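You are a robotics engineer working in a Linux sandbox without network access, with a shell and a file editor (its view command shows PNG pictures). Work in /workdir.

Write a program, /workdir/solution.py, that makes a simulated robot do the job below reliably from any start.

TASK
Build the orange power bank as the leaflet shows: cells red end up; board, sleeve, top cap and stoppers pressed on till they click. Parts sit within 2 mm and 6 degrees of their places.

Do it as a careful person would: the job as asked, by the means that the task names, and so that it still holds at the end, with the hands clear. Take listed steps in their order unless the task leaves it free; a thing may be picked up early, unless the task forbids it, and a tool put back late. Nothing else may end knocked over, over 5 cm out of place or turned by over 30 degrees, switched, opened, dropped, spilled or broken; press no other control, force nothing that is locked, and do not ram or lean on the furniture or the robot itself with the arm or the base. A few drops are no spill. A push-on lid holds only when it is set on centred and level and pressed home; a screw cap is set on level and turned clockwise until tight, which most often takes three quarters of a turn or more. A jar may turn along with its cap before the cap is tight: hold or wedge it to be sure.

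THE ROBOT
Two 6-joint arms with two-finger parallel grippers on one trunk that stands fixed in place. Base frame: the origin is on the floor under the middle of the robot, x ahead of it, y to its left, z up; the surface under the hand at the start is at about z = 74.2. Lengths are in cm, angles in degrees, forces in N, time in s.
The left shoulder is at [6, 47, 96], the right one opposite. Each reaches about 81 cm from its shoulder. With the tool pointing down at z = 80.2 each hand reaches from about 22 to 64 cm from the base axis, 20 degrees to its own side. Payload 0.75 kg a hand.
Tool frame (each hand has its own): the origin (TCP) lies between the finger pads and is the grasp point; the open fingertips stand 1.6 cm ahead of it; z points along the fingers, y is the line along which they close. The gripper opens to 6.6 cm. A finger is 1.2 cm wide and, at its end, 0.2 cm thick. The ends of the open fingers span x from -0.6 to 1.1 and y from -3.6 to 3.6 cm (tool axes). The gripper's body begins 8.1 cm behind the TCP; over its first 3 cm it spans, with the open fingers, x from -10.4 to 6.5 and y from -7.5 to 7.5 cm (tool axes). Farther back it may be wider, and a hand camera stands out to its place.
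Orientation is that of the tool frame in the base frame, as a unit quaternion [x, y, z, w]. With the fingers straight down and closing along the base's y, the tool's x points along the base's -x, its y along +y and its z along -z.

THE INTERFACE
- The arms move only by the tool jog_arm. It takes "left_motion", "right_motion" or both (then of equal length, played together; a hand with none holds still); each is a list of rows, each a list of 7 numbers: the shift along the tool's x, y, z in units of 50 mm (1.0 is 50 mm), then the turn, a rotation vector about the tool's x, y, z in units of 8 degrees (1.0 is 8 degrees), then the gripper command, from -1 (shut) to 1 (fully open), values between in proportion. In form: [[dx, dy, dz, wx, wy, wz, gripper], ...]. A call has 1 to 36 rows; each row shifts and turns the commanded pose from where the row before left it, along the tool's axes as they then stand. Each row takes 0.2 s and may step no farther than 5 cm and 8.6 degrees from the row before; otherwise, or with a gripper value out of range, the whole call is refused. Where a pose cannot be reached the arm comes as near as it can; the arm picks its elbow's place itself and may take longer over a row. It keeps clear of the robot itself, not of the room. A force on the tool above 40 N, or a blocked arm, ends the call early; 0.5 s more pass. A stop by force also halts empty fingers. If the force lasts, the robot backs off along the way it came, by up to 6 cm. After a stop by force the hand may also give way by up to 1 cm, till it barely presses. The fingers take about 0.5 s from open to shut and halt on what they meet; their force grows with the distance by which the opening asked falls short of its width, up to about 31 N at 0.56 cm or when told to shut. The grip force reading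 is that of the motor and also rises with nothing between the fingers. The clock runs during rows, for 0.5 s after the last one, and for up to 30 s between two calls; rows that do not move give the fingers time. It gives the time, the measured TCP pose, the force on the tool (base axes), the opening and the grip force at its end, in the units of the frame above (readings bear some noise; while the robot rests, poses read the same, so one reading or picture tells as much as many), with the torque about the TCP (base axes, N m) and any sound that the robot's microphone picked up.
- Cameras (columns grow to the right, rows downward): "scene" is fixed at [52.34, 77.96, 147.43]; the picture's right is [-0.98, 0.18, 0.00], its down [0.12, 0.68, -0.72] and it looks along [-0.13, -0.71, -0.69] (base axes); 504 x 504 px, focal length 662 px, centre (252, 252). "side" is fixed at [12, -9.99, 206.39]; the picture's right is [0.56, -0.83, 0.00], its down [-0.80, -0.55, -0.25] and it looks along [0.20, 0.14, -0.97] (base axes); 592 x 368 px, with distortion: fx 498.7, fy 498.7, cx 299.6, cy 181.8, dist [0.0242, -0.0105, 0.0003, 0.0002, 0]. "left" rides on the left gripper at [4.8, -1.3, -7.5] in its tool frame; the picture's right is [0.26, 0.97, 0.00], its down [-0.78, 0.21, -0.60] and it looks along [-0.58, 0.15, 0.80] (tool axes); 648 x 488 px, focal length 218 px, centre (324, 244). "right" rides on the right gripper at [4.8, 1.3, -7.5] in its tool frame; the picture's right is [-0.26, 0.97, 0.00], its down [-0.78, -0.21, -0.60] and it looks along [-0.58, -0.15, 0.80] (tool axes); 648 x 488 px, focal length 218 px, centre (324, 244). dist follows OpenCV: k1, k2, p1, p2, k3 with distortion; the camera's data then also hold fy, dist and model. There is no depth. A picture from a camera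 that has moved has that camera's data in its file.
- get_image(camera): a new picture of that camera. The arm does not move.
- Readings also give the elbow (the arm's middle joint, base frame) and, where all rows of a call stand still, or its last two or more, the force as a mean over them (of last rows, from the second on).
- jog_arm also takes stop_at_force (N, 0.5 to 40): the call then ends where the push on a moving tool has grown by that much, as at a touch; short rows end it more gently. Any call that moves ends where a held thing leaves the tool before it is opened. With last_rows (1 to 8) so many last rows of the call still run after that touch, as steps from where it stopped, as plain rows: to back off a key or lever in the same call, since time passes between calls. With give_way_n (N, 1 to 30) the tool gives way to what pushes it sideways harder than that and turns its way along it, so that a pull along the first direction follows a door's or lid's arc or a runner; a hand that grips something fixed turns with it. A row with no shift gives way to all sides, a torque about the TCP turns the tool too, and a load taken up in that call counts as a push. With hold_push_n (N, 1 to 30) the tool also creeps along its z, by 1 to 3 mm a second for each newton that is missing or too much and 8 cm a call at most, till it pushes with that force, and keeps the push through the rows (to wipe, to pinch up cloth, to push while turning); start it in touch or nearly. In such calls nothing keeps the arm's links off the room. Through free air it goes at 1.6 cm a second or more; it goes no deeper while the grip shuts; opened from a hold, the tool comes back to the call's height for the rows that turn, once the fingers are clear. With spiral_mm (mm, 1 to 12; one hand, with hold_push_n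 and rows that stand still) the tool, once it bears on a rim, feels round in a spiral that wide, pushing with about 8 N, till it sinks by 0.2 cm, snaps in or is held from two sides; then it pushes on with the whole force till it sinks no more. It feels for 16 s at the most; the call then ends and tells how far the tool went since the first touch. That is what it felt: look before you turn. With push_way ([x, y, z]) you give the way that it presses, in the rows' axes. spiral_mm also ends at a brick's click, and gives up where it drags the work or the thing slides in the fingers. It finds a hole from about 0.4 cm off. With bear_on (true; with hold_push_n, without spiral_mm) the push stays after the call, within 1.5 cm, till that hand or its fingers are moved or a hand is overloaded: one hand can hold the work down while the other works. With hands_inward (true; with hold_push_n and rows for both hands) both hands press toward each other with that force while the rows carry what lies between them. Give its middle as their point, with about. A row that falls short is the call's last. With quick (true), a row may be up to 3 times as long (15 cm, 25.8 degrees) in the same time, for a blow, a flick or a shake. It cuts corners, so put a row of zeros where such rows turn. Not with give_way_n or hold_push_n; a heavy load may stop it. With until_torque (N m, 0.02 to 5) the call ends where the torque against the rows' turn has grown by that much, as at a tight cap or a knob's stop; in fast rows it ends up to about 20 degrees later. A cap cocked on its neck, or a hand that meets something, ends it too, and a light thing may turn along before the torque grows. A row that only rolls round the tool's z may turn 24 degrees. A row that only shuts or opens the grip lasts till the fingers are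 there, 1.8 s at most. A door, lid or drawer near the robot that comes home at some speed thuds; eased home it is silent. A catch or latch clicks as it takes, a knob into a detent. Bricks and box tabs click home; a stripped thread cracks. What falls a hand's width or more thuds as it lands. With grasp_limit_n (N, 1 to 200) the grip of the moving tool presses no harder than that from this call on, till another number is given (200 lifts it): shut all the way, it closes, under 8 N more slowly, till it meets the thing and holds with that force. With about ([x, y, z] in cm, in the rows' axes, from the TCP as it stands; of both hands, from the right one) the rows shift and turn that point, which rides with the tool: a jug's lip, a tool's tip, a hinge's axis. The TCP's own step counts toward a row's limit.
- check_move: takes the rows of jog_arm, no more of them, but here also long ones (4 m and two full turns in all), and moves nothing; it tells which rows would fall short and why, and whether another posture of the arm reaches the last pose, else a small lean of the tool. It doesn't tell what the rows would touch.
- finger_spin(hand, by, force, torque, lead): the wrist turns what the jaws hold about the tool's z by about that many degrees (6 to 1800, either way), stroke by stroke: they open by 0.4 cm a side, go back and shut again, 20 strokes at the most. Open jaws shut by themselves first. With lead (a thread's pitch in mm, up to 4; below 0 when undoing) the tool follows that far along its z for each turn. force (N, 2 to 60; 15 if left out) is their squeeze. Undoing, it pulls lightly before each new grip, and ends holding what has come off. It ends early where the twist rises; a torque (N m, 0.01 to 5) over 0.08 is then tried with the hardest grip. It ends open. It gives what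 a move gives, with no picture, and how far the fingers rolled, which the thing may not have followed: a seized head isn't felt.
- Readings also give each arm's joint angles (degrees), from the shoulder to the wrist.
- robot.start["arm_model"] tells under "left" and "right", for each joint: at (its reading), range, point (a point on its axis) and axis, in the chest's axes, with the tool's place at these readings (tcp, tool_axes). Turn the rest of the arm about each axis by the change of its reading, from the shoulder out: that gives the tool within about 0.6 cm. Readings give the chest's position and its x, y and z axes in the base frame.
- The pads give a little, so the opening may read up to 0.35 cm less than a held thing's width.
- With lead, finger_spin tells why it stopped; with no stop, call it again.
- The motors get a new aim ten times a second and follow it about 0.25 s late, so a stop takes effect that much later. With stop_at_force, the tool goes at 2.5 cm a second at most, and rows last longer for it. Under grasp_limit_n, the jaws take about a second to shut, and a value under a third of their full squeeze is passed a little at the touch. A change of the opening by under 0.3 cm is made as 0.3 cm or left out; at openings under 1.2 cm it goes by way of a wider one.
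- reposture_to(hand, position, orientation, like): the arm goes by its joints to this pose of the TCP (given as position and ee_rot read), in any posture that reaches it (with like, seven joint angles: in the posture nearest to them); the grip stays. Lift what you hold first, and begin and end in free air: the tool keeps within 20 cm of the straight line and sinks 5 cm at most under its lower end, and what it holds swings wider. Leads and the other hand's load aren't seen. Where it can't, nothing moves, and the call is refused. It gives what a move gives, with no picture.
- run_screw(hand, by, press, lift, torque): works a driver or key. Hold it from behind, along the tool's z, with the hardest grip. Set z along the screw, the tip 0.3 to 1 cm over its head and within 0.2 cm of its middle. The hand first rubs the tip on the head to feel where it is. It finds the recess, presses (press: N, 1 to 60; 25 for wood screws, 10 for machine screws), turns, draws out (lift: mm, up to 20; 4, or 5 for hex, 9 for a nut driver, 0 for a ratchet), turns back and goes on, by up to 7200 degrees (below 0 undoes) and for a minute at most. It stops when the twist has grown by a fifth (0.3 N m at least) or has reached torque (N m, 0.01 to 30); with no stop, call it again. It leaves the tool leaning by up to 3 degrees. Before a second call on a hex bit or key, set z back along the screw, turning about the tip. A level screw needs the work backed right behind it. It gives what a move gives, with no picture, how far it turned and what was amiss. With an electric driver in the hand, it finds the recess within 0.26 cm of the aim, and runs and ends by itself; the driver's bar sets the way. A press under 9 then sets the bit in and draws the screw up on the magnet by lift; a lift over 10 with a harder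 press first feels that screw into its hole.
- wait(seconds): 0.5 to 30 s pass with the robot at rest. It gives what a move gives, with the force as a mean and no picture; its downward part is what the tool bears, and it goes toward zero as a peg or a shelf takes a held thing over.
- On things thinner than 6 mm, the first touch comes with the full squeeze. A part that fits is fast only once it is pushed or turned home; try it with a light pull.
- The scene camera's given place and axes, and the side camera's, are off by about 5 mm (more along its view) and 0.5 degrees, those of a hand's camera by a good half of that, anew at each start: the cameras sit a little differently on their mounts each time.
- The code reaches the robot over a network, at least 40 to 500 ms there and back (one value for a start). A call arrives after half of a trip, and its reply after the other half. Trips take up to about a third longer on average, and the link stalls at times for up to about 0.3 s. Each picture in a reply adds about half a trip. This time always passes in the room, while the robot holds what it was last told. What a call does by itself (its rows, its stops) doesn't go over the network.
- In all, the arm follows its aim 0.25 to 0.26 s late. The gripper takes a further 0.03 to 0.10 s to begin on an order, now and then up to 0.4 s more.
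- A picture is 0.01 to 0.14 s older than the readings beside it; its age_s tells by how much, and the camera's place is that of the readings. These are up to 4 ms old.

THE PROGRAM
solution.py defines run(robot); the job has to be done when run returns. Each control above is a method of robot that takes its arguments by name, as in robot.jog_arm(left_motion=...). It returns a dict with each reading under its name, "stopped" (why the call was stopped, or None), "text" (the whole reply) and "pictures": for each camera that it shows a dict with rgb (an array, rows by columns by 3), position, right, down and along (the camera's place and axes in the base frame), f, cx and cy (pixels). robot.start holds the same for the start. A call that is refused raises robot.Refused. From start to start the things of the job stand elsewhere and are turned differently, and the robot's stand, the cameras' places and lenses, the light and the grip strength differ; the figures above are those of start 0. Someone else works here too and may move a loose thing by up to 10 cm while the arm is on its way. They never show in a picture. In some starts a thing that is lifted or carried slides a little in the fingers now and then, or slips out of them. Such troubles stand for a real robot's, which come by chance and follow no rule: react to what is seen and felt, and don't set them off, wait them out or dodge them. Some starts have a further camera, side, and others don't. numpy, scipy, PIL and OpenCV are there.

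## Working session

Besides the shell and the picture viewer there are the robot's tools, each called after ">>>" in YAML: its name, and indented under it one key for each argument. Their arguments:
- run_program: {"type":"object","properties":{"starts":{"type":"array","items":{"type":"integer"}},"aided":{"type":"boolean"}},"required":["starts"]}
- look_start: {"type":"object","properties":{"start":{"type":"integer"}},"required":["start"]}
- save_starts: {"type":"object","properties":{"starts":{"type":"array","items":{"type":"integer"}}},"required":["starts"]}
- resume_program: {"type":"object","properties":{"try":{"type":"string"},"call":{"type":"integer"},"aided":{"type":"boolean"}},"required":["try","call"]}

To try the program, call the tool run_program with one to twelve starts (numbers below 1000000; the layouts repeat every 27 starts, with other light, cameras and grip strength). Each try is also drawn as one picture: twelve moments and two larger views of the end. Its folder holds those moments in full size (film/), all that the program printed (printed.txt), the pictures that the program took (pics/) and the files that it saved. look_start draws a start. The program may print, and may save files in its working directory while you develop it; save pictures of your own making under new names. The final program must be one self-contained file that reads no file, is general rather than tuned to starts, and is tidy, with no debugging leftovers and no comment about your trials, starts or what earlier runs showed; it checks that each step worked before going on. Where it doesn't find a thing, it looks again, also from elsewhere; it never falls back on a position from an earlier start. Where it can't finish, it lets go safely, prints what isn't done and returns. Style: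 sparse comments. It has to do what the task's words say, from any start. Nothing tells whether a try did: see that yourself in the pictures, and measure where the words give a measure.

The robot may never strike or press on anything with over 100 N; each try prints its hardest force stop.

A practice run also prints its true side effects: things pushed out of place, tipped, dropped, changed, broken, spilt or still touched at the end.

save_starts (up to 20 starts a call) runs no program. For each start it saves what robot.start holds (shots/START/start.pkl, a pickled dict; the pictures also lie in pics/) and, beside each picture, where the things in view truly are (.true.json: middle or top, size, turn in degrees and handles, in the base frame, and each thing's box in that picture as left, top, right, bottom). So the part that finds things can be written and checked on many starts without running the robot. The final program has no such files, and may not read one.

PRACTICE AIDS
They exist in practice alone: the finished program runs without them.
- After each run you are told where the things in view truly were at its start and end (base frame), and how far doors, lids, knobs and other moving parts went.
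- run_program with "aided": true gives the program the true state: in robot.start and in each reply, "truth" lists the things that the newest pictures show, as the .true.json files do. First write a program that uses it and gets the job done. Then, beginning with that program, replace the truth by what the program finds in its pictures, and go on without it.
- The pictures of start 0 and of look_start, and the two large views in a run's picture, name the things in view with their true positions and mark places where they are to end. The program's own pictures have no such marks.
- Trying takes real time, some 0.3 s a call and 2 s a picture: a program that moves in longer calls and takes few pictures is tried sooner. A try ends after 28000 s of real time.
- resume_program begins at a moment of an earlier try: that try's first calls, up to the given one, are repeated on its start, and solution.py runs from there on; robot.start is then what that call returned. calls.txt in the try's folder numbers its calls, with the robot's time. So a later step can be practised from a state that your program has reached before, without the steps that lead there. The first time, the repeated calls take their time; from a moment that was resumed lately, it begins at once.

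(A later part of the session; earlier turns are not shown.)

```bash
cd /workdir; cat src/f_calib.py src/g_plan.py src/h_hand.py
```

```text
from e_vision import *  #DEV


# ---------------------------------------------------------------- calibration

def features(view):
    """Keypoints of the picture laid out on the table: pixels, places, descriptors and sizes."""
    side, scale = 800, (pos(view.pose)[2] - MAT_Z) / 240
    corner = pos(view.pose)[:2] + view.pose[:2, 2] * scale * 200 - side / 2 * scale
    grey = cv2.cvtColor(view.rgb, cv2.COLOR_RGB2GRAY)
    flat, seen, H = view.laid_on(shift(*corner, MAT_Z + 0.8), scale, (side, side), grey)
    sift = cv2.SIFT_create(1200, contrastThreshold=0.012, enable_precise_upscale=True)
    points = {(round(k.pt[0], 1), round(k.pt[1], 1)): cv2.KeyPoint(*k.pt, k.size, 0, k.response, k.octave)
              for k in sift.detect(flat, cv2.erode(seen.astype(np.uint8), np.ones((7, 7)))) if k.size < 20}
    points, marks = sift.compute(flat, list(points.values()))
    if len(points) < 10:
        return None
    at = np.array([k.pt for k in points])
    pixels = np.c_[at, np.ones(len(at))] @ H.T
    return (pixels[:, :2] / pixels[:, 2:], corner + at * scale, np.sqrt(marks / marks.sum(1, keepdims=True)),
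            np.log([k.size * scale for k in points]))


def matches(a, b, matrix):
    likeness = a[2] @ b[2].T
    likeness[(cdist(a[1], b[1]) > 9) | (np.abs(a[3][:, None] - b[3]) > 0.4)] = 0
    i, j = np.arange(len(likeness)), likeness.argmax(1)
    best, mutual = likeness[i, j], likeness.argmax(0)[j] == i
    likeness[i, j] = 0
    good = mutual & (best > 0.88) & (1 - best < 0.64 * (1 - likeness.max(1)))
    i, j = i[good], j[good]
    if len(i) < 10:
        return []
    _, inliers = cv2.findEssentialMat(a[0][i], b[0][j], matrix, cv2.RANSAC, 0.99, 1.0, 200)
    if inliers is None or np.count_nonzero(inliers) < 10:
        return []
    return [(m, n) for m, n, good in zip(i, j, inliers.ravel()) if good]


def tracks(views):
    """Points seen in three pictures or more: each sighting's picture, point and pixel, and rough places."""
    found = [features(view) for view in views]
    pairs = [(a, b) for a, b in itertools.combinations(range(len(views)), 2) if found[a] and found[b]]
    track_of = {}
    for a, b in sorted(pairs, key=lambda p: norm(pos(views[p[0]].pose) - pos(views[p[1]].pose))):
        for i, j in matches(found[a], found[b], views[a].matrix):
            one, other = track_of.setdefault((a, i), {a: i}), track_of.setdefault((b, j), {b: j})
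            if not one.keys() & other.keys():
                one.update(other)
                track_of.update(dict.fromkeys(other.items(), one))
    chains = list({id(t): t for t in track_of.values() if len(t) >= 3}.values())
    if len(chains) < 40:
        raise Failed("too little is seen to calibrate the arm")
    view, point, pixel = map(np.array, zip(*[(a, n, found[a][0][i]) for n, t in enumerate(chains) for a, i in t.items()]))
    places = np.array([[*np.mean([found[a][1][i] for a, i in t.items()], 0), MAT_Z + 0.8] for t in chains])
    return view, point, pixel, places


def cameras(arm, errors, readings):
    """Gives the arm these errors. Returns its camera's poses, and how they move with each error."""
    poses = []
    for step in np.eye(len(errors) + 1, len(errors)) * 1e-5:
        arm.set_errors(errors + step)
        poses.append(arm.true_pose(readings) @ arm.mount)
    return poses[-1], np.moveaxis(gap(poses[-1], np.array(poses[:-1])), 0, -1) / 1e-5


def calibrate(arm, views):
    """Finds the arm's errors from its pictures of the table. Returns the points that were well seen."""
    view, point, pixel, places = tracks(views)
    readings, matrix = np.array([v.q for v in views]), views[0].matrix
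    errors = arm.errors

    def per_point(values):
        total = np.zeros((len(places),) + values.shape[1:])
        np.add.at(total, point, values)
        return total

    for k in range(20):
        poses, moves = cameras(arm, errors, readings)
        ray, R = places[point] - pos(poses)[view], poses[view, :3, :3]
        local = np.einsum("nji,nj->ni", R, ray)
        depth = np.maximum(local[:, 2:], 1)
        miss = matrix[0, 0] * local[:, :2] / depth + matrix[:2, 2] - pixel
        lens = np.concatenate([np.tile(np.eye(2), (len(miss), 1, 1)), -(local[:, :2] / depth)[..., None]], 2)
        by_place = matrix[0, 0] / depth[..., None] * lens @ R.transpose(0, 2, 1)
        by_error = np.concatenate([-by_place, np.cross(by_place, ray[:, None])], 2) @ moves[view]
        scale = max(0.4, 20 * 0.7 ** k)
        weight = (0.25 / (scale ** 2 + norm(miss) ** 2))[:, None, None]
        weighted = (weight * by_place).transpose(0, 2, 1)
        solver = np.linalg.inv(per_point(weighted @ by_place) + 1e-3 * np.eye(3))
        link, pull = per_point(weighted @ by_error), per_point(weighted @ miss[..., None])
        H = (np.einsum("nij,nik->jk", weight * by_error, by_error, optimize=True)
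             - np.einsum("nij,nik->jk", link, solver @ link, optimize=True) + np.diag(ERROR_SPREAD ** -2))
        g = (np.einsum("nij,ni->j", weight * by_error, miss) - np.einsum("nij,nik->j", solver @ link, pull)
             + errors / ERROR_SPREAD ** 2)
        step = -np.linalg.solve(H, g)
        errors = errors + step
        places -= np.clip((solver @ (pull + link @ step[:, None]))[..., 0], -3, 3)
    arm.set_errors(errors)
    arm.cal_info = (np.percentile(norm(miss), [50, 75]), len(places), H)  #DBG
    for v in views:
        v.place()
    if np.median(norm(miss)) > 1.0:
        raise Failed("the pictures do not agree with the arm's readings")
    sure = (per_point(1.0 * (norm(miss) < 0.7)) >= 3) & (np.trace(solver, axis1=1, axis2=2) < 0.3)
    return places[sure]


def recalibrate(arm, views, parts):
    """Refines the arm's errors and the parts' poses together, by the parts' edges and the mat under them."""
    readings, errors = np.array([view.q for view in views]), arm.errors
    for k, slack in enumerate([0.3, 0.2, 0.1, 0, 0, 0]):
        _, moves = cameras(arm, errors, readings)
        for view in views:
            view.place()
        if k % 3 == 0:
            sights = [[edges_in_sight(part.shape, part.pose, view, solids_of(parts, part)) for view in views]
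                      for part in parts]
        H, g, links = np.diag(ERROR_SPREAD ** -2), -errors / ERROR_SPREAD ** 2, []
        for part, sight in zip(parts, sights):
            rest = gap(part.middle, resting(part.shape, part.pose, MAT_Z) @ shift(*part.shape.middle))
            firm = np.array([0, 0, 1 / 0.01, 1 / 0.003, 1 / 0.003, 0]) ** 2
            own = np.diag(4 + firm / (1 + norm(rest * [0, 0, 1, 4, 4, 0] / (0.05 + slack)) ** 4) ** 2)
            pull, link = own @ rest, 0
            for view, move, seen in zip(views, moves, sight):
                A, b, _, _ = edge_terms(view, part.pose, seen, pos(part.middle), slack)
                # The readings' own scatter bounds what one picture can tell.
                damping = np.linalg.inv(np.eye(6) + A * READING_SCATTER ** 2)
                A, b = damping @ A, damping @ b
                D = -np.vstack([move[:3] + np.cross(move[3:].T, pos(part.middle) - pos(view.pose)).T, move[3:]])
                own, pull, link = own + A, pull + b, link + A @ D
                H, g = H + D.T @ A @ D, g + D.T @ b
            solver = np.linalg.inv(own)
            H, g = H - link.T @ solver @ link, g - link.T @ solver @ pull
            links.append((solver @ pull, solver @ link))
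        step = np.linalg.solve(H, g)
        errors = errors + step
        for part, (move, link) in zip(parts, links):
            part.pose = nudged(part.pose, pos(part.middle), move - link @ step)
    arm.set_errors(errors)
    arm.cal_H = H  #DBG
    for view in views:
        view.place()


READING_SCATTER = np.array([0.03, 0.03, 0.03, 0.002, 0.002, 0.002])
from f_calib import *  #DEV


# ---------------------------------------------------------------- room for the hand

TIP = np.array([0.5, 0.0, 1.6])
BACK_OFF = 4.0


def finger_surface():
    z = np.array([1.6, 1.1, 0.5, -0.2, -1, -2, -3, -4, -5, -6, -7])
    low = np.interp(-z, [-1.6, -0.8, 0.6, 5.9], [-0.1, -0.6, -0.6, -2.0])
    high = np.interp(-z, [-1.6, 4.0, 4.6], [1.05, 2.15, 2.75])
    inner = np.interp(-z, [0.6, 5.9], [0, 0.5])
    outer = np.interp(-z, [-1.6, 4.4], [0.25, 2.35])
    return np.vstack([np.c_[low + (high - low) * t, y, z] for t in (0, 0.33, 0.67, 1) for y in (inner, outer)])


FINGER_SURFACE = finger_surface()
BODY_SURFACE = np.vstack([grid(np.linspace(-10.4, 6.5, 11), np.linspace(-7.5, 7.5, 9), [-8.1]),
                          prism(16.9, 15, -13, -10.5, at=(-1.95, 0)).surface(2.5),
                          prism(10, 10, -24, -16).surface(3.0), grid([4, 7.5], [-3, 0, 3], [-6.8])])


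def hand_clouds(opening):
    """Points on the fingers and on the hand's body, each with the extra room that they need."""
    finger = FINGER_SURFACE + [0, opening / 2, 0]
    return [(np.vstack([finger, finger * [1, -1, 1]]), 0.0), (BODY_SURFACE, 0.6)]


def clearance(poses, clouds, solids, floor=None, enough=2.0):
    """For each pose, the least distance of the clouds from the solids, counted up to what is enough."""
    room = np.full(len(poses), enough)
    for cloud, extra in clouds:
        points = apply(poses, cloud)
        middle = (cloud.min(0) + cloud.max(0)) / 2
        centres, radius = apply(poses, middle)[:, 0], norm(cloud - middle).max()
        lowest = points[..., 2].min(1)
        if floor is not None:
            room = np.minimum(room, lowest - floor - 2 * extra)
        for solid in solids:
            top = pos(solid.pose)[2] + np.abs(solid.pose[2, :3]) @ solid.half
            near = (np.maximum(solid.distance(centres) - radius, lowest - top) - extra < room) & (room > 0)
            if near.any():
                room[near] = np.minimum(room[near], solid.distance(points[near]).min(1) - extra)
    return room


def strain(arm, poses):
    """How awkward the poses are for the arm; infinite where it cannot take them."""
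    q = np.nan_to_num(arm.readings_for(poses) / DEG, nan=999)
    inside = np.minimum(q - arm.limits[:, 0] / DEG, arm.limits[:, 1] / DEG - q).min(-1)
    able = (inside > 5) & (q[..., 2] > 22) & (q[..., 2] < 160) & (q[..., 4] > 20) & (np.abs(q[..., 3]) < 100)
    lean = np.arccos(np.clip(-poses[..., 2, 2], -1, 1)) / DEG
    cost = ((lean / 25) ** 2 + np.maximum(42 - q[..., 2], 0) / 8 + np.maximum(40 - q[..., 4], 0) / 8
            + np.maximum(25 - inside, 0) / 15 + (q[..., 5] / 220) ** 2)
    return np.where(able, cost, np.inf)


def lifted(arm, T, height):
    """The pose raised, and drawn toward the shoulder where the arm's reach asks for it."""
    inward = unit((arm.shoulder - pos(T)) * [1, 1, 0])
    options = shift(*(np.outer([0, 0.25, 0.5], inward) + UP).T * height) @ T
    able = np.isfinite(strain(arm, options)) | (height == 0)
    return options[able.argmax()] if able.any() else None


def route(arm, goal, clouds, solids, floor, step, margin):
    """The lowest clear way to a pose: up, across and down."""
    lifts = (0, 2, 4, 7, 10, 14, 19)
    ends = [[(h, lifted(arm, T, h)) for h in lifts] for T in (arm.pose, goal)]
    for (up, A), (down, B) in sorted(itertools.product(*ends), key=lambda p: p[0][0] + p[1][0]):
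        if A is None or B is None:
            continue
        start, end = arm.readings_for(A), arm.readings_for(B)
        if not np.isfinite([start, end]).all():
            continue
        close = arm.true_pose(arm.sweep(start, end, 1.2))
        if clearance(close, clouds, solids, floor).min() < margin:
            continue
        path = [arm.straight(arm.pose, A, 2.0), [start]] * (up > 0) + [arm.sweep(start, end, step)]
        path += [[end], arm.straight(B, goal, 2.0)] * (down > 0)
        path = np.vstack(path)
        if np.isfinite(path).all():
            return path
    raise Failed("there is no clear way")


# ---------------------------------------------------------------- ways to hold the parts

Grasp = collections.namedtuple("Grasp", "pose width opening cost")
Plan = collections.namedtuple("Plan", "cost grasp goal")


def grasps_at(point, yaws, width, depth, leans, gape=1.6, cost=0.0, rolls=(0,)):
    """Tool poses in a part's frame that close level on a point, the fingertips that much beyond it."""
    return [Grasp(placed(*point, yaw * DEG) @ turn(0, roll * DEG) @ turn(1, lean * DEG) @ DOWN
                  @ shift(-0.45, 0, depth - TIP[2]), width, min(width + gape, WIDE), cost + abs(roll) / 3)
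            for yaw in yaws for lean in leans for roll in rolls]


def wall_pinches():
    """Holds on a narrow wall of the sleeve, one finger reaching in at either end."""
    grasps = []
    for x, y, (z, middle) in itertools.product((-3.61, 3.61), (-1.1, -0.4, 0.4, 1.1), ((7.9, 0), (0.8, 180))):
        leans = middle + np.array([-60, -52, -45, -38, 38, 45, 52, 60])
        grasps += grasps_at((x, y, z), (90, 270), 0.18, 0.7, leans, 2.2, cost=6)
    return grasps


LEANS = np.arange(-54, 55, 6)


def cell_grasps():
    """Holds at the cell's top, the better the less the camera looks along it."""
    grasps = grasps_at((0, 0, 5.9), range(0, 360, 15), 1.8, 0.5, LEANS, 2.0)
    eyes = [apply(g.pose, [4.8, 0, -7.4])[0] - [0, 0, 6.5] for g in grasps]
    return [g._replace(cost=max(26 - np.arccos(unit(eye)[2]) / DEG, 0) / 1.5) for g, eye in zip(grasps, eyes)]


@functools.cache
def grasps_for(shape):
    grasps = {
        CARRIER: lambda: grasps_at((0, 0, 1.5), (0, 180), 4.7, 0.7, LEANS, 2.0),
        CELL: cell_grasps,
        FRAME: lambda: grasps_at((0, 0, 0.55), (0, 180), 4.7, 0.3, LEANS, 2.0),
        BOARD: lambda: grasps_at((0, 0, 1.1), (90, 270), 4.7, 0.45, LEANS),
        SLEEVE: lambda: grasps_at((0, 0, 7.7), (0, 180), 5.2, 1.0, LEANS[5:-5]) + wall_pinches(),
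        CAP: lambda: grasps_at((0, 0, 0.8), (0, 180), 5.2, 0.25, LEANS),
        STOPPER: lambda: (grasps_at((0, 0, 0.9), (0, 180), 1.8, 0.25, LEANS)
                          + grasps_at((0, 0, 0.9), (90, 270), 1.0, 0.25, LEANS)),
    }[shape]()
    return [g for g in grasps
            if clearance(g.pose @ shift(z=[0, -1, -2]), hand_clouds(g.opening), shape.solids).min() > 0.12]


def crowding(room):
    return np.where(room > 0.1, 0.6 / np.maximum(room, 0.1), np.inf)


def plan_move(arm, part, goals, solids, release=(0.0,), goal_costs=0.0):
    """The best hold for taking the part to one of the goals. It may be let go at these heights above it."""
    grasps, goals = grasps_for(part.shape), np.array(goals)
    picks = part.pose @ np.array([g.pose for g in grasps])
    costs = strain(arm, picks) + [g.cost for g in grasps]
    best = Plan(np.inf, None, None)
    for i in np.argsort(costs):
        grasp, cost = grasps[i], costs[i]
        if cost >= best.cost - 0.8:
            break
        way = picks[i] @ shift(z=[0, -1, -2.5, -BACK_OFF])
        if not np.isfinite(strain(arm, np.array([way[-1], raised(way[0], 2.5)]))).all():
            continue
        cost += crowding(clearance(way, hand_clouds(grasp.opening), solids, MAT_Z - 0.3).min())
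        places = goals @ grasp.pose
        totals = cost + goal_costs + (strain(arm, places) + strain(arm, raised(places, 3))) / 2
        open_clouds = hand_clouds(grasp.width + 0.6)
        for k in np.argsort(totals)[:12]:
            if totals[k] >= best.cost - 0.3:
                break
            rooms = clearance(shift(z=release) @ places[k], open_clouds, solids, MAT_Z - 0.3)
            total = totals[k] + np.min(crowding(rooms).clip(0.3) + np.array(release))
            if total < best.cost:
                best = Plan(total, grasp, k)
    return best
from g_plan import *  #DEV


# ---------------------------------------------------------------- handling

class Lost(Failed):
    """Something is not where it was believed to be."""


class Hand(Arm):
    """An arm that looks, and that keeps itself and what it holds clear of the things on the table."""

    def __init__(self, robot, side, table):
        super().__init__(robot, side)
        self.table = table
        self.held = self.hold = self.grasp = None

    def look(self):
        view = View(self, self.robot.get_image(camera=self.side)["pictures"][self.side])
        if self.held:
            self.held.pose = self.pose @ self.hold
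        self.table.last_view = view
        log_view(self, view)  #DBG
        return view

    def clouds(self):
        clouds = hand_clouds(max(self.grip, self.opening))
        if self.held:
            clouds.append((apply(self.hold, self.held.shape.surface), 0.0))
        return clouds

    def travel(self, goal, floor=MAT_Z, margin=1.2):
        path = route(self, goal, self.clouds(), self.table.solids(self.held), floor, 2.5 if self.held else 4.0, margin)
        if not self.follow(path, rest=1):
            raise Lost("the arm was stopped on its way")

    def close_in(self, goal, point, way, tolerance=0.1):
        """Covers the last centimetre to a pose along a way, correcting as it goes."""
        place = apply(goal, point)[0]
        if not self.line(self.poised(goal, point, -way)):
            raise Lost("the hand met something")
        self.nudge(point, place - 0.5 * way)
        for _ in range(3):
            miss = self.nudge(point, place)
            if norm(miss) < tolerance:
                break
        return miss

    def see(self, part, view):
        """Corrects a loose part's pose by a close picture."""
        level = [0.04, 0.01, 0.01]
        spread = [0.6, 0.6, *level, 0.01 if part.shape is CELL and part.pose[2, 2] > 0.7 else 0.2]
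        result = fit(part.shape, part.pose, [view], spread, self.table.solids(part), 0.5)
        show(view, part.shape, result, self.table.solids(part), "see", part.pose)  #DBG
        if result.support < 0.5 or result.count < 25:
            raise Lost(f"the {part.shape.name} is not where it was")
        part.pose = result.pose

    def see_held(self, view):
        """Finds how the part sits in the fingers."""
        part, best = self.held, None
        pivot = shift(*TIP - [0, 0, 0.5])
        for slack, lean, slide in [(0.15, 0, 0), (0.4, 0, 0), (0.4, 0, 0.5), (0.4, 10, 0.2), (0.4, -10, 0.2),
                                   (0.4, 22, 0.2), (0.4, -22, 0.2), (0.4, 0, 1.0)]:
            guess = view.tool @ pivot @ shift(z=slide) @ turn(1, lean * DEG) @ inv(pivot) @ self.hold
            result = fit(part.shape, guess, [view], [0.25, 0.06, 0.15, 0.02, 0.1, 0.02], self.table.solids(part),
                         slack, view.tool[:3, :3])
            if best is None or merit(result) > merit(best) + 2:
                best = result
            if best.support > 0.68:
                break
        show(view, part.shape, best, self.table.solids(part), "held", view.tool @ self.hold)  #DBG
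        if best.support < 0.45:
            raise Lost(f"the {part.shape.name} is not in the fingers")
        part.pose, self.hold = best.pose, inv(view.tool) @ best.pose

    def pick(self, part, grasp):
        self.grip = grasp.opening
        for _ in range(2):
            before = part.pose
            self.travel(part.pose @ grasp.pose @ shift(z=-BACK_OFF))
            self.see(part, self.look())
            if norm(gap(before @ grasp.pose, part.pose @ grasp.pose)[:3]) < 0.5:
                break
        goal = part.pose @ grasp.pose
        miss = self.close_in(goal, TIP, goal[:3, 2])
        seen = untwist(inv(self.pose) @ goal)
        self.set_grip(0)
        note("  grip", miss, seen[3:] / DEG, self.opening, self.grip_force)  #DBG
        if not -0.45 < self.opening - grasp.width < 0.25:
            self.set_grip(grasp.opening)
            self.line(self.pose @ shift(z=-BACK_OFF))
            raise Lost(f"the fingers missed the {part.shape.name}")
        # The fingers centre the part and turn it square.
        self.held, self.grasp, self.hold = part, grasp, twist(seen * [1, 0, 1, 0, 1, 0]) @ inv(grasp.pose)
        part.seat = None
        if not self.line(raised(self.pose, 2.5)):
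            raise Lost(f"the {part.shape.name} did not come up")
        self.see_held(self.look())

    def release(self, gape=1.2):
        """Opens the fingers a little and backs away."""
        part, self.held = self.held, None
        part.pose = self.pose @ self.hold
        self.set_grip(self.grasp.width + gape)
        self.line(self.pose @ shift(z=-2.0))
        self.grip = WIDE if self.grasp.width > 0.5 else self.grip
        self.line(self.pose @ shift(z=2.0 - BACK_OFF - 0.5))

    def put_down(self, goal):
        part = self.held
        self.travel(raised(goal, 2.0) @ inv(self.hold))
        self.see_held(self.look())
        point = pos(self.hold @ shift(*part.shape.middle))
        self.close_in(raised(goal, 0.25) @ inv(self.hold), point, -UP, 0.25)
        self.nudge(point, self.place_of(point) - (pos(self.pose @ self.hold)[2] - pos(goal)[2] + 0.1) * UP, learn=0)
        self.release(1.8)
        part.pose = resting(part.shape, part.pose, MAT_Z)
        self.see(part, self.look())
```

```bash
cd /workdir; cat src/i_table.py src/j_task.py
```

```text
from h_hand import *  #DEV


# ---------------------------------------------------------------- finding things

CORNER, SCALE, SIZE = np.array([14.0, -22.0]), 0.15, (400, 560)
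MAT_SIZE = np.array([35.0, 50.0])


def ramp(value, low, high):
    return np.clip((value - low) / (high - low), 0, 1)


def tint(view, grey, colour):
    """How much each pixel has of a colour, the mat's grey being known."""
    r, g, b = np.moveaxis(cv2.GaussianBlur(view.rgb.astype(np.float32), (0, 0), 0.7) / grey, -1, 0)
    light = (r + g + b) / 3
    r, g, b = (channel / (light + 0.1) for channel in (r, g, b))
    return {"green": lambda: ramp(g - np.maximum(r, b), 0.04, 0.14),
            "orange": lambda: ramp(r - b, 0.4, 0.65) * ramp(g - b, 0.1, 0.2),
            "blue": lambda: ramp(b - g, 0.08, 0.2) * ramp(g - r, 0.55, 0.35),
            "pink": lambda: ramp(r - g, 0.1, 0.2) * ramp(g - b, 0.22, 0.14),
            "dark": lambda: ramp(light, 0.85, 0.5) * ramp(np.abs(r - b), 0.35, 0.2),
            "white": lambda: ramp(light, 1.0, 1.5) * ramp(np.abs(r - b), 0.35, 0.2)}[colour]()


def corneredness(view, solids):
    free = cv2.erode(view.without(solids), np.ones((3, 3)))[..., None]
    x, y = (slope * free for slope in view.slope(0.7))
    size = norm(x) + norm(y) + 0.06
    xx, xy, yy = (cv2.GaussianBlur(np.sum(a * b, -1) / size ** 2, (0, 0), 3.5) for a, b in ((x, x), (x, y), (y, y)))
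    return np.sqrt(np.maximum(xx + yy - np.hypot(xx - yy, 2 * xy), 0))


def chart(views, images, z, solids=()):
    """The mean of the images on a level plane, leaving out what the solids hide."""
    total = weights = 0
    xs, ys = (CORNER[k] + SCALE * np.arange(SIZE[k], dtype=np.float32) for k in (0, 1))
    for view, image in zip(views, images):
        flat, seen, _ = view.laid_on(shift(*CORNER, z), SCALE, SIZE, image, view.without(solids))
        x, y, height = pos(view.pose) - z * UP
        weight = seen * height ** 2 / (height ** 2 + (xs - x) ** 2 + (ys[:, None] - y) ** 2) ** 2 * 400
        weight = weight.reshape(weight.shape + (1,) * (flat.ndim - 2))
        total, weights = total + weight * flat, weights + weight
    return (total / (weights + 0.02)).astype(np.float32)


def peaks(score, count, apart):
    """Places and pixels of the chart's highest peaks."""
    size = int(apart / SCALE) * 2 + 1
    rows, columns = np.nonzero((score == cv2.dilate(score, np.ones((size, size)))) & (score > 0))
    order = np.argsort(-score[rows, columns])[:count]
    return [(CORNER + SCALE * np.array([j, i]), (i, j)) for i, j in zip(rows[order], columns[order])]


def footprints(layer, length, width, count):
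    """Where a rectangle stands out in a chart: score, place and yaw."""
    half = np.hypot(length, width) / 2 + 0.7
    side = span(half, SCALE)
    points = np.stack(np.broadcast_arrays(side, side[:, None], 0), -1)
    yaws = np.arange(0, 180, 6) * DEG if abs(length - width) > 0.1 else np.zeros(1)
    scores = []
    for yaw in yaws:
        block = prism(length, width, -9, 9, 0.3 if len(yaws) > 1 else length / 2).moved(turn(2, yaw))
        inside, near = (block.distance(points) < margin for margin in (0, 0.6))
        kernel = inside / inside.sum() - (near & ~inside) / (near & ~inside).sum()
        scores.append(cv2.filter2D(layer, -1, kernel.astype(np.float32)))
    best, which = np.max(scores, 0), np.argmax(scores, 0)
    return [(best[at], place, yaws[which[at]]) for place, at in peaks(best, count, min(length, width) * 0.8)]


def nearest_views(views, place, count=5):
    seen = [view for view in views if view.shows(view.project(place[None]))[0]]
    return sorted(seen, key=lambda view: norm(pos(view.pose) - place))[:count]


def find_leaflet(views, mat):
    """The leaflet leans back beyond the mat; its print is sharp on the plane where it stands."""
    greys = [view.rgb.mean(2, dtype=np.float32) for view in views]
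    prints = [np.tanh((cv2.GaussianBlur(g, (0, 0), 1.5) - cv2.GaussianBlur(g, (0, 0), 5)) / 10) for g in greys]
    best, width = (-np.inf,), 40
    for beyond, yaw in itertools.product(np.arange(1, 15, 0.7), np.arange(-9, 10, 3) * DEG):
        foot = placed(*mat + [MAT_SIZE[0] / 2 + beyond, 0], MAT_Z, yaw) @ turn(1, LEAFLET_LEAN)
        plane = foot @ shift(y=-32) @ turn(1, np.pi / 2) @ turn(2, np.pi / 2)
        flats = np.array([flat * seen for flat, seen, _ in
                          (view.laid_on(plane, 0.4, (180, 45), image) for view, image in zip(views, prints))])
        sharp = np.convolve((flats.sum(0) ** 2 - (flats ** 2).sum(0)).sum(0), np.ones(int(width / 0.4)), "valid")
        best = max(best, (sharp.max(), sharp.argmax() * 0.4 - 32, foot), key=lambda entry: entry[0])
    return prism(4, width + 4, 0, 28, at=(2, best[1] + width / 2)).moved(best[2])


LEAFLET_LEAN = 20 * DEG
UPRIGHT, ON_FACE, ON_END, ON_HEAD = np.eye(4), turn(0, np.pi / 2), turn(1, np.pi / 2), turn(0, np.pi)
# Per shape: how many there are, how they may lie, and at what share of their height they show best.
KIT = {SLEEVE: (1, [ON_FACE, UPRIGHT, ON_END], 1.0), CELL: (6, [UPRIGHT, ON_FACE], 0.55),
       CARRIER: (1, [UPRIGHT], 1.0), CAP: (1, [UPRIGHT], 1.0), FRAME: (1, [UPRIGHT], 0.7),
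       BOARD: (1, [UPRIGHT], 0.3), STOPPER: (2, [UPRIGHT, ON_FACE, ON_HEAD], 0.6)}
ROBOT = [prism(30, 140, 60, 76.5, at=(-0.5, 0))] + [prism(16, 16, 70, 104, 8, at=(6, y)) for y in (47, -47)]


def lying(shape, lie, place, yaw, floor=MAT_Z):
    height = np.abs(lie[2, :3]) @ shape.size
    return placed(*place, floor + height / 2, yaw) @ lie @ shift(*-shape.middle)


def variants(shape, pose, yaws, tilts=(0,)):
    """The pose turned about the part's middle, and tipped either way."""
    centre = apply(pose, shape.middle)[0]
    tips = [a * axis for a in tilts for axis in (pose[:3, 0], pose[:3, 1])[:1 + (a != 0)]]
    return [nudged(nudged(pose, centre, np.r_[0, 0, 0, tip * DEG]), centre, np.r_[0, 0, 0, 0, 0, yaw * DEG])
            for yaw in yaws for tip in tips]


def top_end_up(pose, views):
    """The lying sleeve's pose with the right end as its top: the lettering is nearer to that end."""
    spots = grid(span(2.4, 0.1), [2.6 * np.sign(pose[2, 1])], 4.35 + span(2.2, 0.1))
    side = 0
    for view in views:
        pixels = view.project(apply(pose, spots))
        if view.shows(pixels).mean() > 0.9:
            colour = lookup(view.rgb, pixels).astype(float)
            pale = colour[:, 2] / (colour[:, 0] + 1)
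            side += ramp(pale - np.median(pale), 0.08, 0.25) * view.shows(pixels) @ (spots[:, 2] - 4.35)
    return pose if side >= 0 else pose @ shift(z=8.7) @ turn(1, np.pi)


class Table:
    """What is known of the parts and of the things round them."""

    def __init__(self):
        self.parts, self.foams, self.room = [], [], list(ROBOT)
        self.grey = self.mat = None

    def solids(self, *but):
        return solids_of(self.parts, *but) + self.foams + self.room

    def of(self, shape):
        return [part for part in self.parts if part.shape is shape]

    def built(self):
        return [part for part in self.parts if part.seat is not None]

    @property
    def carrier(self):
        return self.of(CARRIER)[0]

    def move_stack(self, pose):
        move = pose @ inv(self.carrier.pose)
        for part in self.built():
            part.pose = move @ part.pose

    def find_room(self, views):
        """Finds the mat, the leaflet, and the place of the other job beside them."""
        colours = chart(views, [view.rgb.astype(np.float32) for view in views], MAT_Z)
        middle = colours[150:380, 110:240].reshape(-1, 3)
        self.grey = np.median(middle[np.ptp(middle, axis=1) < 0.2 * middle.mean(1)], 0)
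        r, g, b = np.moveaxis(colours / self.grey, -1, 0)
        matlike = (np.abs(r - b) < 0.04) & (np.abs(r - g) < 0.04) & (np.abs(g - 1) < 0.3)
        self.mat = peaks(cv2.blur(matlike.astype(np.float32), tuple((MAT_SIZE / SCALE).astype(int))), 1, 5)[0][0]
        far, right = self.mat + MAT_SIZE * [0.5, -0.5]
        other_leaflet = prism(4, 45, 0, 28, at=(2, -25.5)).moved(shift(far + 1, right, MAT_Z) @ turn(1, LEAFLET_LEAN))
        other_job = prism(MAT_SIZE[0], 40, MAT_Z, MAT_Z + 2.2, at=(self.mat[0], right - 22.5))
        self.room = ROBOT + [find_leaflet(views, self.mat), other_leaflet, other_job]

    def find_foams(self, views):
        images = [tint(view, self.grey, "pink") for view in views]
        self.foams = []
        for height, least in ((1.85, 40), (0.8, 2)):
            pink = chart(views, images, MAT_Z + height, solids_of(self.parts) + self.foams) > 0.5
            pink = cv2.morphologyEx(pink.astype(np.uint8), cv2.MORPH_OPEN, np.ones((5, 5)))
            for contour in cv2.findContours(pink, cv2.RETR_EXTERNAL, cv2.CHAIN_APPROX_SIMPLE)[0]:
                middle, size, yaw = cv2.minAreaRect(contour)
                place, size = CORNER + SCALE * np.array(middle), SCALE * (np.array(size) + 1)
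                if size.prod() > least and (np.abs(place - self.mat) < MAT_SIZE / 2).all():
                    self.foams.append(prism(*size, 0, height).moved(placed(*place, MAT_Z, yaw * DEG)))

    def in_bounds(self, place):
        near_mat = (np.abs(place - self.mat) < MAT_SIZE / 2 + [9, 11]).all()
        return near_mat and min(solid.distance(np.r_[place, MAT_Z + 0.5]) for solid in self.room[:-1]) > 1

    def hints(self, shape, views, count):
        """Places where a part of this shape may be, the likeliest first, each with poses to try there."""
        _, lies, share = KIT[shape]
        if shape is STOPPER:
            solids = solids_of(self.parts) + self.foams
            layer = chart(views, [corneredness(view, solids) for view in views], MAT_Z + 0.7, solids)
            places = [place for place, _ in peaks(cv2.GaussianBlur(layer, (0, 0), 2), 80, 1.5) if self.in_bounds(place)]
            places.sort(key=lambda place: place[1] < self.mat[1] - MAT_SIZE[1] / 2 - 1)
            return [[lying(shape, lie, place, yaw * DEG) for lie in lies
                     for yaw in range(0, 360 if lie is ON_FACE else 180, 15)] for place in places[:count]]
        images, found = [tint(view, self.grey, shape.colour) for view in views], []
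        for lie in lies:
            size = np.abs(lie[:3, :3]) @ shape.size
            layer = chart(views, images, MAT_Z + share * size[2], solids_of(self.parts))
            for score, place, yaw in footprints(layer, *size[:2], count + 4):
                pose = lying(shape, lie, place, yaw)
                if shape is CELL:
                    poses = [pose, pose @ shift(z=6.5) @ turn(1, np.pi)]
                else:
                    poses = variants(shape, pose, (-4, 0, 4), (0, -9, 9, -18, 18) if shape is BOARD else (0,))
                if score > 0.15 and self.in_bounds(place):
                    found.append((score, poses))
        return [poses for _, poses in sorted(found, key=lambda entry: -entry[0])[:count]]

    def examine(self, shape, poses, views):
        """The best match for a part near one of the poses."""
        heights = (-0.2, 0, 0.2, 0.45, 0.7) if shape is BOARD else (-0.2, 0)
        near = nearest_views(views, apply(poses[0], shape.middle)[0])
        shifts = grid(span(0.6, 0.15), span(0.6, 0.15), heights)
        tilt = 0.1 if shape in (BOARD, STOPPER) else 0.04
        spread = [0.3, 0.3, 0.15, tilt, tilt, 0.1]
        result = locate(shape, poses, shifts, 0.15, near, spread, self.solids())
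        if shape is SLEEVE and abs(result.pose[2, 1]) > 0.7:
            return result._replace(pose=top_end_up(result.pose, near))
        return result

    def find(self, shape, views):
        """Adds the missing parts of this shape. Returns the doubtful matches."""
        wanted = KIT[shape][0] - len(self.of(shape))
        results = []
        for poses in self.hints(shape, views, wanted + 6) if wanted else []:
            results.append(self.examine(shape, poses, views))
            note("     hint", shape.name, apply(results[-1].pose, shape.middle)[0], results[-1].pose[2, :3], "%.2f %d" % results[-1][1:3])  #DBG
            if sum(result.support > 0.7 and result.count > 60 for result in results) >= wanted + (shape is CELL):
                break
        doubtful = []
        for result in sorted(results, key=lambda result: -result.support):
            part = Part(shape, result.pose)
            if any(solid.distance(pos(part.middle)) < 0.1 for solid in solids_of(self.parts)):
                continue
            if result.support > 0.55 and result.count > 40 and len(self.of(shape)) < KIT[shape][0]:
                self.parts.append(part)
            else:
                doubtful.append(part)
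        return doubtful
from h_hand import *  #DEV


# ---------------------------------------------------------------- the job

# Per step: the part, its seat on the carrier, how far above the seat it first has to fit,
# how far above it clears the stack, and whether it clicks.
Step = collections.namedtuple("Step", "name shape seat entry above clicks")
STEPS = ([Step(f"cell {k + 1}", CELL, shift(*HOLES[hole], 0.48), 1.92, 1.92, False)
          for k, hole in enumerate((1, 0, 2, 4, 3, 5))]
         + [Step("contact frame", FRAME, shift(z=6.5), 0.5, 0.5, False),
            Step("board", BOARD, shift(z=7.52), 0.25, 0.25, True),
            Step("sleeve", SLEEVE, shift(z=0.4), 6.95, 8.8, True),
            Step("top cap", CAP, shift(z=8.65), 0.45, 0.45, True)]
         + [Step(f"stopper {k + 1}", STOPPER, shift(*port, 9.15), 0.5, 0.5, True) for k, port in enumerate(PORTS)])
# What each part is lined up with; the first of them bears it.
GUIDES = {CELL: (CARRIER, CELL), FRAME: (CARRIER, CELL), BOARD: (FRAME,), SLEEVE: (FRAME, BOARD),
          CAP: (SLEEVE,), STOPPER: (CAP, SLEEVE)}


def spins(pose, shape):
    """The poses in which an upright part looks the same."""
    return pose @ turn(2, np.arange(0, 360, 15 if shape is CELL else 180) * DEG)


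class Builder:
    def __init__(self, robot, table):
        self.table = table
        self.left, self.right = Hand(robot, "left", table), Hand(robot, "right", table)

    def guides(self, step):
        return [part for shape in GUIDES[step.shape] for part in self.table.built() if part.shape is shape]

    def seat_pose(self, step, seat):
        """Where a seat is, going by the part that bears it."""
        base = self.guides(step)[0]
        frame = base.pose @ inv(base.seat)
        return placed(*pos(frame)[:2], MAT_Z, yaw_of(frame)) @ shift(z=pos(frame)[2] - MAT_Z) @ seat

    def see_stack(self, parts, view):
        """Follows the stack where it has slid to, by some of its parts."""
        pose = self.table.carrier.pose
        shape, others = merged(parts, pose), self.table.solids(*parts)
        result = fit(shape, pose, [view], [0.5, 0.5, 0.015, 0.001, 0.001, 0.1], others, 0.45)
        show(view, shape, result, others, "stack", pose)  #DBG
        if result.support < 0.42 or result.count < 25:
            raise Lost("the stack is not where it was")
        move = gap(pose, result.pose)
        self.table.move_stack(nudged(pose, pos(pose), move * [1, 1, 0, 0, 0, 1]))

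    def lookout(self, step, over):
        """A pose near the one over the seat from which the stack is seen past the held part."""
        hand, pose = self.left, self.table.carrier.pose
        shape = merged(self.guides(step), pose)
        back = -unit(over[:3, 0] * [1, 1, 0])
        offsets = np.array([back * far + UP * high for far in (0, 2, 4, 6) for high in (0, 2.0)])
        poses = shift(*offsets.T) @ over
        costs = strain(hand, poses) / 20 + norm(offsets) / 25
        costs[clearance(poses, hand.clouds(), self.table.solids(hand.held), MAT_Z) < 0.7] += 10
        others = self.table.solids(hand.held, *self.guides(step))
        for k in np.flatnonzero(np.isfinite(costs)):
            held = [solid.moved(poses[k] @ hand.hold) for solid in hand.held.shape.solids]
            points = edges_in_sight(shape, pose, self.table.last_view.moved_to(poses[k]), others + held)[0]
            costs[k] -= np.log(len(points) + 10)
        return poses[costs.argmin()]

    def enter(self, step, seat):
        """Lines the held part up over its seat and starts it in."""
        hand = self.left
        for _ in range(6):
            over = raised(self.seat_pose(step, seat), step.above + 1.3) @ inv(hand.hold)
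            hand.travel(self.lookout(step, over))
            view = hand.look()
            hand.see_held(view)
            self.see_stack(self.guides(step), view)
            goal, point = self.seat_pose(step, seat), pos(hand.hold)
            hand.travel(raised(goal, step.above + 1.5) @ inv(hand.hold), margin=0.5)
            for _ in range(3):
                miss = hand.close_in(raised(goal, step.entry + 0.2) @ inv(hand.hold), point, -UP, 0.09)
                if norm(miss[:2]) < 0.12:
                    break
            depth = min(step.entry + 0.1, 0.5)
            miss2 = hand.nudge(point, pos(raised(goal, step.entry - depth)), learn=0)
            note("  enter", miss, miss2, hand.force)  #DBG
            if miss2[2] < 0.5 * depth or step.entry < 0.3:
                return
            hand.line(raised(hand.pose, 1.2))
        raise Failed(f"the {step.name} does not go in")

    def lower(self, step, seat):
        """Takes the part down to its seat, or as far as the fingers have room."""
        hand = self.left
        height = pos(hand.pose @ hand.hold)[2] - pos(self.seat_pose(step, seat))[2]
        poses = shift(z=-np.arange(0.0, max(height, 0) + 0.15, 0.15)[1:]) @ hand.pose
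        if step.shape is CELL:
            room = clearance(poses, hand_clouds(hand.opening + 0.5), self.table.solids(hand.held))
            poses = poses[np.minimum.accumulate(room) > 0.08]
        if len(poses):
            hand.line(poses[-1], 0.45, learn=0, stop_at_force=14)
        note("  lower", pos(inv(self.seat_pose(step, seat)) @ hand.pose @ hand.hold), hand.force, hand.stopped)  #DBG

    def install(self, step, part):
        hand = self.left
        seats = spins(step.seat, step.shape)
        plan = plan_move(hand, part, self.seat_pose(step, seats), self.table.solids(part),
                         (0.0, 0.6, 1.25) if step.shape is CELL else (0.0,))
        seat = seats[plan.goal]
        note("==", step.name, "%.1f" % plan.cost, "lean %.0f" % (np.arccos(-plan.grasp.pose[2, 2]) / DEG))  #DBG
        hand.pick(part, plan.grasp)
        clicks = hand.clicks
        self.enter(step, seat)
        self.lower(step, seat)
        if step.clicks:
            hand.press(pos(hand.hold), lambda: hand.clicks > clicks)
        note("  rest", pos(inv(self.seat_pose(step, seat)) @ hand.pose @ hand.hold), hand.force)  #DBG
        hand.see_held(hand.look())
        note("  seen", gap(self.seat_pose(step, seat), part.pose) / np.r_[1, 1, 1, DEG, DEG, DEG])  #DBG
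        hand.release(0.6 if step.shape is CELL else 1.2)
        if step.shape is CELL:
            part.pose = self.seat_pose(step, seat)
        view = hand.look()
        result = fit(part.shape, part.pose, [view], [0.2, 0.2, 0.3, 0.03, 0.03, 0.03], self.table.solids(part), 0.5)
        show(view, part.shape, result, self.table.solids(part), "after", self.seat_pose(step, seat))  #DBG
        part.pose = self.seat_pose(step, seat)
        if step.shape is not CELL:
            part.pose = nudged(part.pose, pos(part.pose), gap(part.pose, result.pose) * [1, 1, 0, 0, 0, 1])
        part.seat = seat
```

```bash
cd /workdir; cat dev/d4.py dev/sv.py dev/proto.py dev/vis.py; cat solution.py; ls dev
```

```text
from sv import *
from i_table import *
import i_table
from t4 import truth_parts
log=[];i_table.note=lambda *a:log.append(' '.join(map(str,a)))
def detect(n,side='left'):
    A,V=load_sv(n,side);tb=Table();t=[time.time()];log.clear()
    tb.find_room(V);t.append(time.time())
    for s in (SLEEVE,CELL,CARRIER,CAP,FRAME): tb.find(s,V)
    t.append(time.time());recalibrate(A,V,tb.parts);tb.find(BOARD,V);tb.find_foams(V);t.append(time.time());tb.find(STOPPER,V);t.append(time.time())
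    return A,V,tb,np.diff(t)
if __name__=='__main__':
  ims=[]
  for n in list(map(int,sys.argv[1:])) or NS:
    A,V,tb,t=detect(n);T=truth_parts(n);pickle.dump((A.errors,tb.mat,tb.grey,tb.room,tb.foams,[(p.shape.name,p.pose) for p in tb.parts]),open(f'dev/det_{n}.pkl','wb'))
    M=[(p,min([q for q in tb.parts if q.shape is p.shape] or tb.parts,key=lambda q:norm(pos(q.middle)-pos(p.middle)))) for p in T]
    d=np.array([pos(q.middle)-pos(p.middle) for p,q in M]);d0=np.median(d,0);bad=[]
    for (p,q),e in zip(M,d-d0):
        a=np.arccos(np.clip(p.pose[:3,2]@q.pose[:3,2],-1,1))/DEG;b=np.arccos(min(abs(p.pose[:3,0]@q.pose[:3,0]),1))/DEG*(p.shape is not CELL)
        if norm(e)>.4 or max(a,b)>5 or q.shape is not p.shape: bad.append((p.shape.name,e,int(a),int(b)))
    print(n,len(tb.parts),'mat',tb.mat,'leaflet',pos(tb.room[3].pose),'t',t,'off',d0,'foams',len(tb.foams),bad)
    if len(sys.argv)>1: print('\n'.join(log))
    else: print('   ',' '.join(l.split()[1][:2]+l.split()[-2][1:] for l in log))
    c=chart(V,[v.rgb.astype(np.float32) for v in V],MAT_Z+.5).astype(np.uint8)[...,::-1].copy()
    for s in tb.solids()+[prism(*MAT_SIZE,0,1,at=tb.mat)]:
        cv2.polylines(c,[cv2.convexHull(((s.corners[:,:2]-CORNER)/SCALE).astype(np.int32))],True,(0,255,255),1)
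    ims.append(c[::-1].copy())
  mont(ims,'v/m.png',5,.95)
from vis import *
from f_calib import *
class FakeRobot:
    def __init__(s,start): s.start=start
def load_sv(n,side='left'):
    d=pickle.load(open(f'/workdir/dev/sv_{n}.pkl','rb'));A=Arm(FakeRobot(d['start']),side);V=[]
    for q,png,f in d[side]:
        A.q=q;V.append(View(A,dict(rgb=cv2.imdecode(png,1),f=f,cx=324,cy=244)))
    c=f'/workdir/dev/sv_{n}_{side}.npy'
    if os.path.exists(c) and len(np.load(c))==len(A.errors):
        A.set_errors(np.load(c))
        for v in V: v.place()
    else:
        calibrate(A,V);np.save(c,A.errors);print(n,side,A.cal_info[:2])
    return A,V
NS=[27,29,31,33,34,36,40,42,48,49]
if __name__=='__main__':
    ims=[]
    for n in NS:
        A,V=load_sv(n)
        F=[v.laid_on(shift(14,-16,MAT_Z+.5),.15,(380,490),v.rgb) for v in V]
        a=np.array([np.where(s[...,None],f,np.nan) for f,s,_ in F]);m=np.nan_to_num(np.nanmedian(a,0)).astype(np.uint8)
        ims.append(np.ascontiguousarray(m[::-1,:,::-1]))
    mont(ims,'v/m.png',5)
    for n in(27,31,48,49): load_sv(n,'right')
from t4 import *
from j_task import *
import e_vision
SURVEY = np.array([
    [25, 14, 107, 18, 73, 4], [26, -2, 135, 32, 57, -7], [-4, -1, 133, 24, 48, -42], [37, 33, 78, -21, 84, -62],
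    [34, 22, 100, -28, 77, -86], [27, 21, 102, -33, 47, -143], [53, 38, 68, -25, 64, -99], [49, 55, 40, -32, 85, -53],
    [56, 48, 53, 19, 89, 16], [45, 52, 46, 25, 76, 91], [43, 38, 69, -1, 41, 133], [47, 31, 82, 19, 45, 118],
    [27, 14, 112, 29, 41, 75], [3, 2, 119, 9, 38, 134]]) * DEG
class Table:
    def __init__(s): s.parts=[];s.fix=[prism(20,120,60,84,at=(7,0))]
    def solids(s,*but): return solids_of(s.parts,*but)+s.fix
    def built(s): return [p for p in s.parts if p.seat is not None]
    @property
    def carrier(s): return s.parts[0]
    def move_stack(s,pose):
        M=pose@inv(s.carrier.pose)
        for p in s.built(): p.pose=M@p.pose
SH={s.name:s for s in NAMES.values()}
Shape.__reduce__=lambda s:(shape_named,(s.name,))
def shape_named(n): return SH[n]
def save(B,name):
    B.count=e_vision.COUNT[0];pickle.dump(B,open(f'state_{name}.pkl','wb'));print('saved',name,'call',B.left.robot.n,flush=True)
def resume(robot,path):
    B=pickle.load(open('/workdir/runs/'+path,'rb'));B.left.robot=B.right.robot=Proxy(robot,B.left.robot.n);e_vision.COUNT[0]=B.count;return B
def begin(robot):
    tb=Table();B=Builder(Proxy(robot),tb);L=B.left;B.right.line(shift(22,-35,110)@DOWN,4);V=[]
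    for q in SURVEY:
        L.follow(L.sweep(L.q,q,4),rest=1);V.append(L.look())
    calibrate(L,V);tb.parts,_=aided_parts(L,V,int(os.getcwd().split('start')[1].split('_')[0]));recalibrate(L,V,tb.parts)
    tb.carrier.seat=np.eye(4);tb.carrier.pose=resting(CARRIER,tb.carrier.pose,MAT_Z)
    return B
import os; os.environ['OPENBLAS_NUM_THREADS']='1'
import sys; sys.path[:0]=['/workdir/src','/workdir/dev','/workdir']
from e_vision import *
from mont import *
import pickle,time
np.set_printoptions(precision=2,suppress=True,linewidth=170)
def oldviews(run,cal):
    import meas
    L,C=meas.views(run,cal);K=Kinematics(pickle.load(open(f'runs/{cal}/start.pkl','rb')),'left');K.set_errors(pickle.load(open(f'runs/{cal}/kba.pkl','rb'))[0][:18])
    V=[]
    for l,c in zip(L,C):
        K.q=K.readings_for(c@inv(K.mount));K.opening=l['read']['left_opening'];V.append(View(K,l['pic']))
    return V,L
def draw(view,items,others=(),size=600,centre=None,r=None,gam=.7,text=''):
    im=(255*(view.rgb[...,::-1]/255.)**gam).astype(np.uint8)
    if r is None:
        sh,T=items[0];px=view.project(apply(T,sh.samples[:,0]));centre=(px.max(0)+px.min(0))/2;r=min(np.ptp(px,axis=0).max()*.62+4,330)
    s=size/(2*r);M=np.array([[s,0,size/2-centre[0]*s],[0,s,size/2-centre[1]*s]])
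    o=cv2.warpAffine(im,M,(size,size),flags=cv2.INTER_CUBIC)
    for sh,T in items:
        P,A,cue,_=edges_in_sight(sh,T,view,others)
        if len(P)<1: continue
        P=apply(T,P);n,off,pl=measure_edges(view,P,A@T[:3,:3].T,cue,2)
        for p,e,w in zip(view.project(P),off,pl):
            c=M@[*p,1];cv2.circle(o,(int(c[0]*8),int(c[1]*8)),12,(0,255,0) if w>0 and abs(e)<.7 else (0,255,255) if w>0 else (0,0,255),-1,cv2.LINE_AA,3)
    cv2.putText(o,text,(3,16),0,.55,(255,0,255),2)
    return o
def tr_pose(t,shape):
    yaw=t['yaw']*DEG;R=turn(2,yaw)@turn(0,t['tilt']*DEG)
    return make_pose(t['centre'],R[:3,:3])@shift(*-shape.middle)
NAMES={'cell carrier':CARRIER,'lithium cell':CELL,'contact frame':FRAME,'charger board':BOARD,'case sleeve':SLEEVE,'top cap':CAP,'dust stopper':STOPPER}
import sys; sys.path.insert(0,'/workdir/dev')
from proto import *
def run(robot):
    n=int(os.getcwd().split('start')[1].split('_')[0])
    tb=Table();B=Builder(Proxy(robot),tb);L,R=B.left,B.right;R.line(shift(22,-35,110)@DOWN,4)
    out={'start':{k:v for k,v in robot.start.items() if k not in('pictures','truth')}}
    import h_hand;h_hand.log_view=lambda *a:0
    for A in (L,R)[:2 if n%27 in(0,4,21,22) else 1]:
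        V=[]
        if A is R: L.follow(L.sweep(L.q,L.ik(shift(22,35,110)@DOWN),4),rest=1)
        for q in SURVEY:
            A.follow(A.sweep(A.q,q,4),rest=1);v=A.look();V.append((v.q,cv2.imencode('.png',v.rgb)[1],v.matrix[0,0]))
        out[A.side]=V
    pickle.dump(out,open(f'/workdir/dev/sv_{n}.pkl','wb'))
__pycache__
a1.py
an1.py
an2.py
an3.py
an4.py
an5.py
an6.py
an7.py
an8.py
an9.py
cal1.py
cov.py
d1.py
d2.py
d3.py
d4.py
det_27.pkl
det_29.pkl
det_31.pkl
det_33.pkl
det_34.pkl
det_36.pkl
det_40.pkl
det_42.pkl
det_48.pkl
det_49.pkl
dims.py
fing.py
gt_27.pkl
gt_29.pkl
gt_31.pkl
gt_33.pkl
gt_34.pkl
gt_36.pkl
gt_40.pkl
gt_42.pkl
gt_48.pkl
gt_49.pkl
harness.py
kin0.py
m2.py
meas.py
proto.py
r1.py
r2.py
r3.py
raw.py
reach.py
replay.py
sfm.py
sv.py
sv_27.pkl
sv_27_left.npy
sv_27_right.npy
sv_29.pkl
sv_29_left.npy
sv_31.pkl
sv_31_left.npy
sv_31_right.npy
sv_33.pkl
sv_33_left.npy
sv_34.pkl
sv_34_left.npy
sv_36.pkl
sv_36_left.npy
sv_40.pkl
sv_40_left.npy
sv_42.pkl
sv_42_left.npy
sv_48.pkl
sv_48_left.npy
sv_48_right.npy
sv_49.pkl
sv_49_left.npy
sv_49_right.npy
svy.py
t1.pkl
t1.py
t2.py
t3.py
t4.py
t5.py
truth.pkl
vis.py
```

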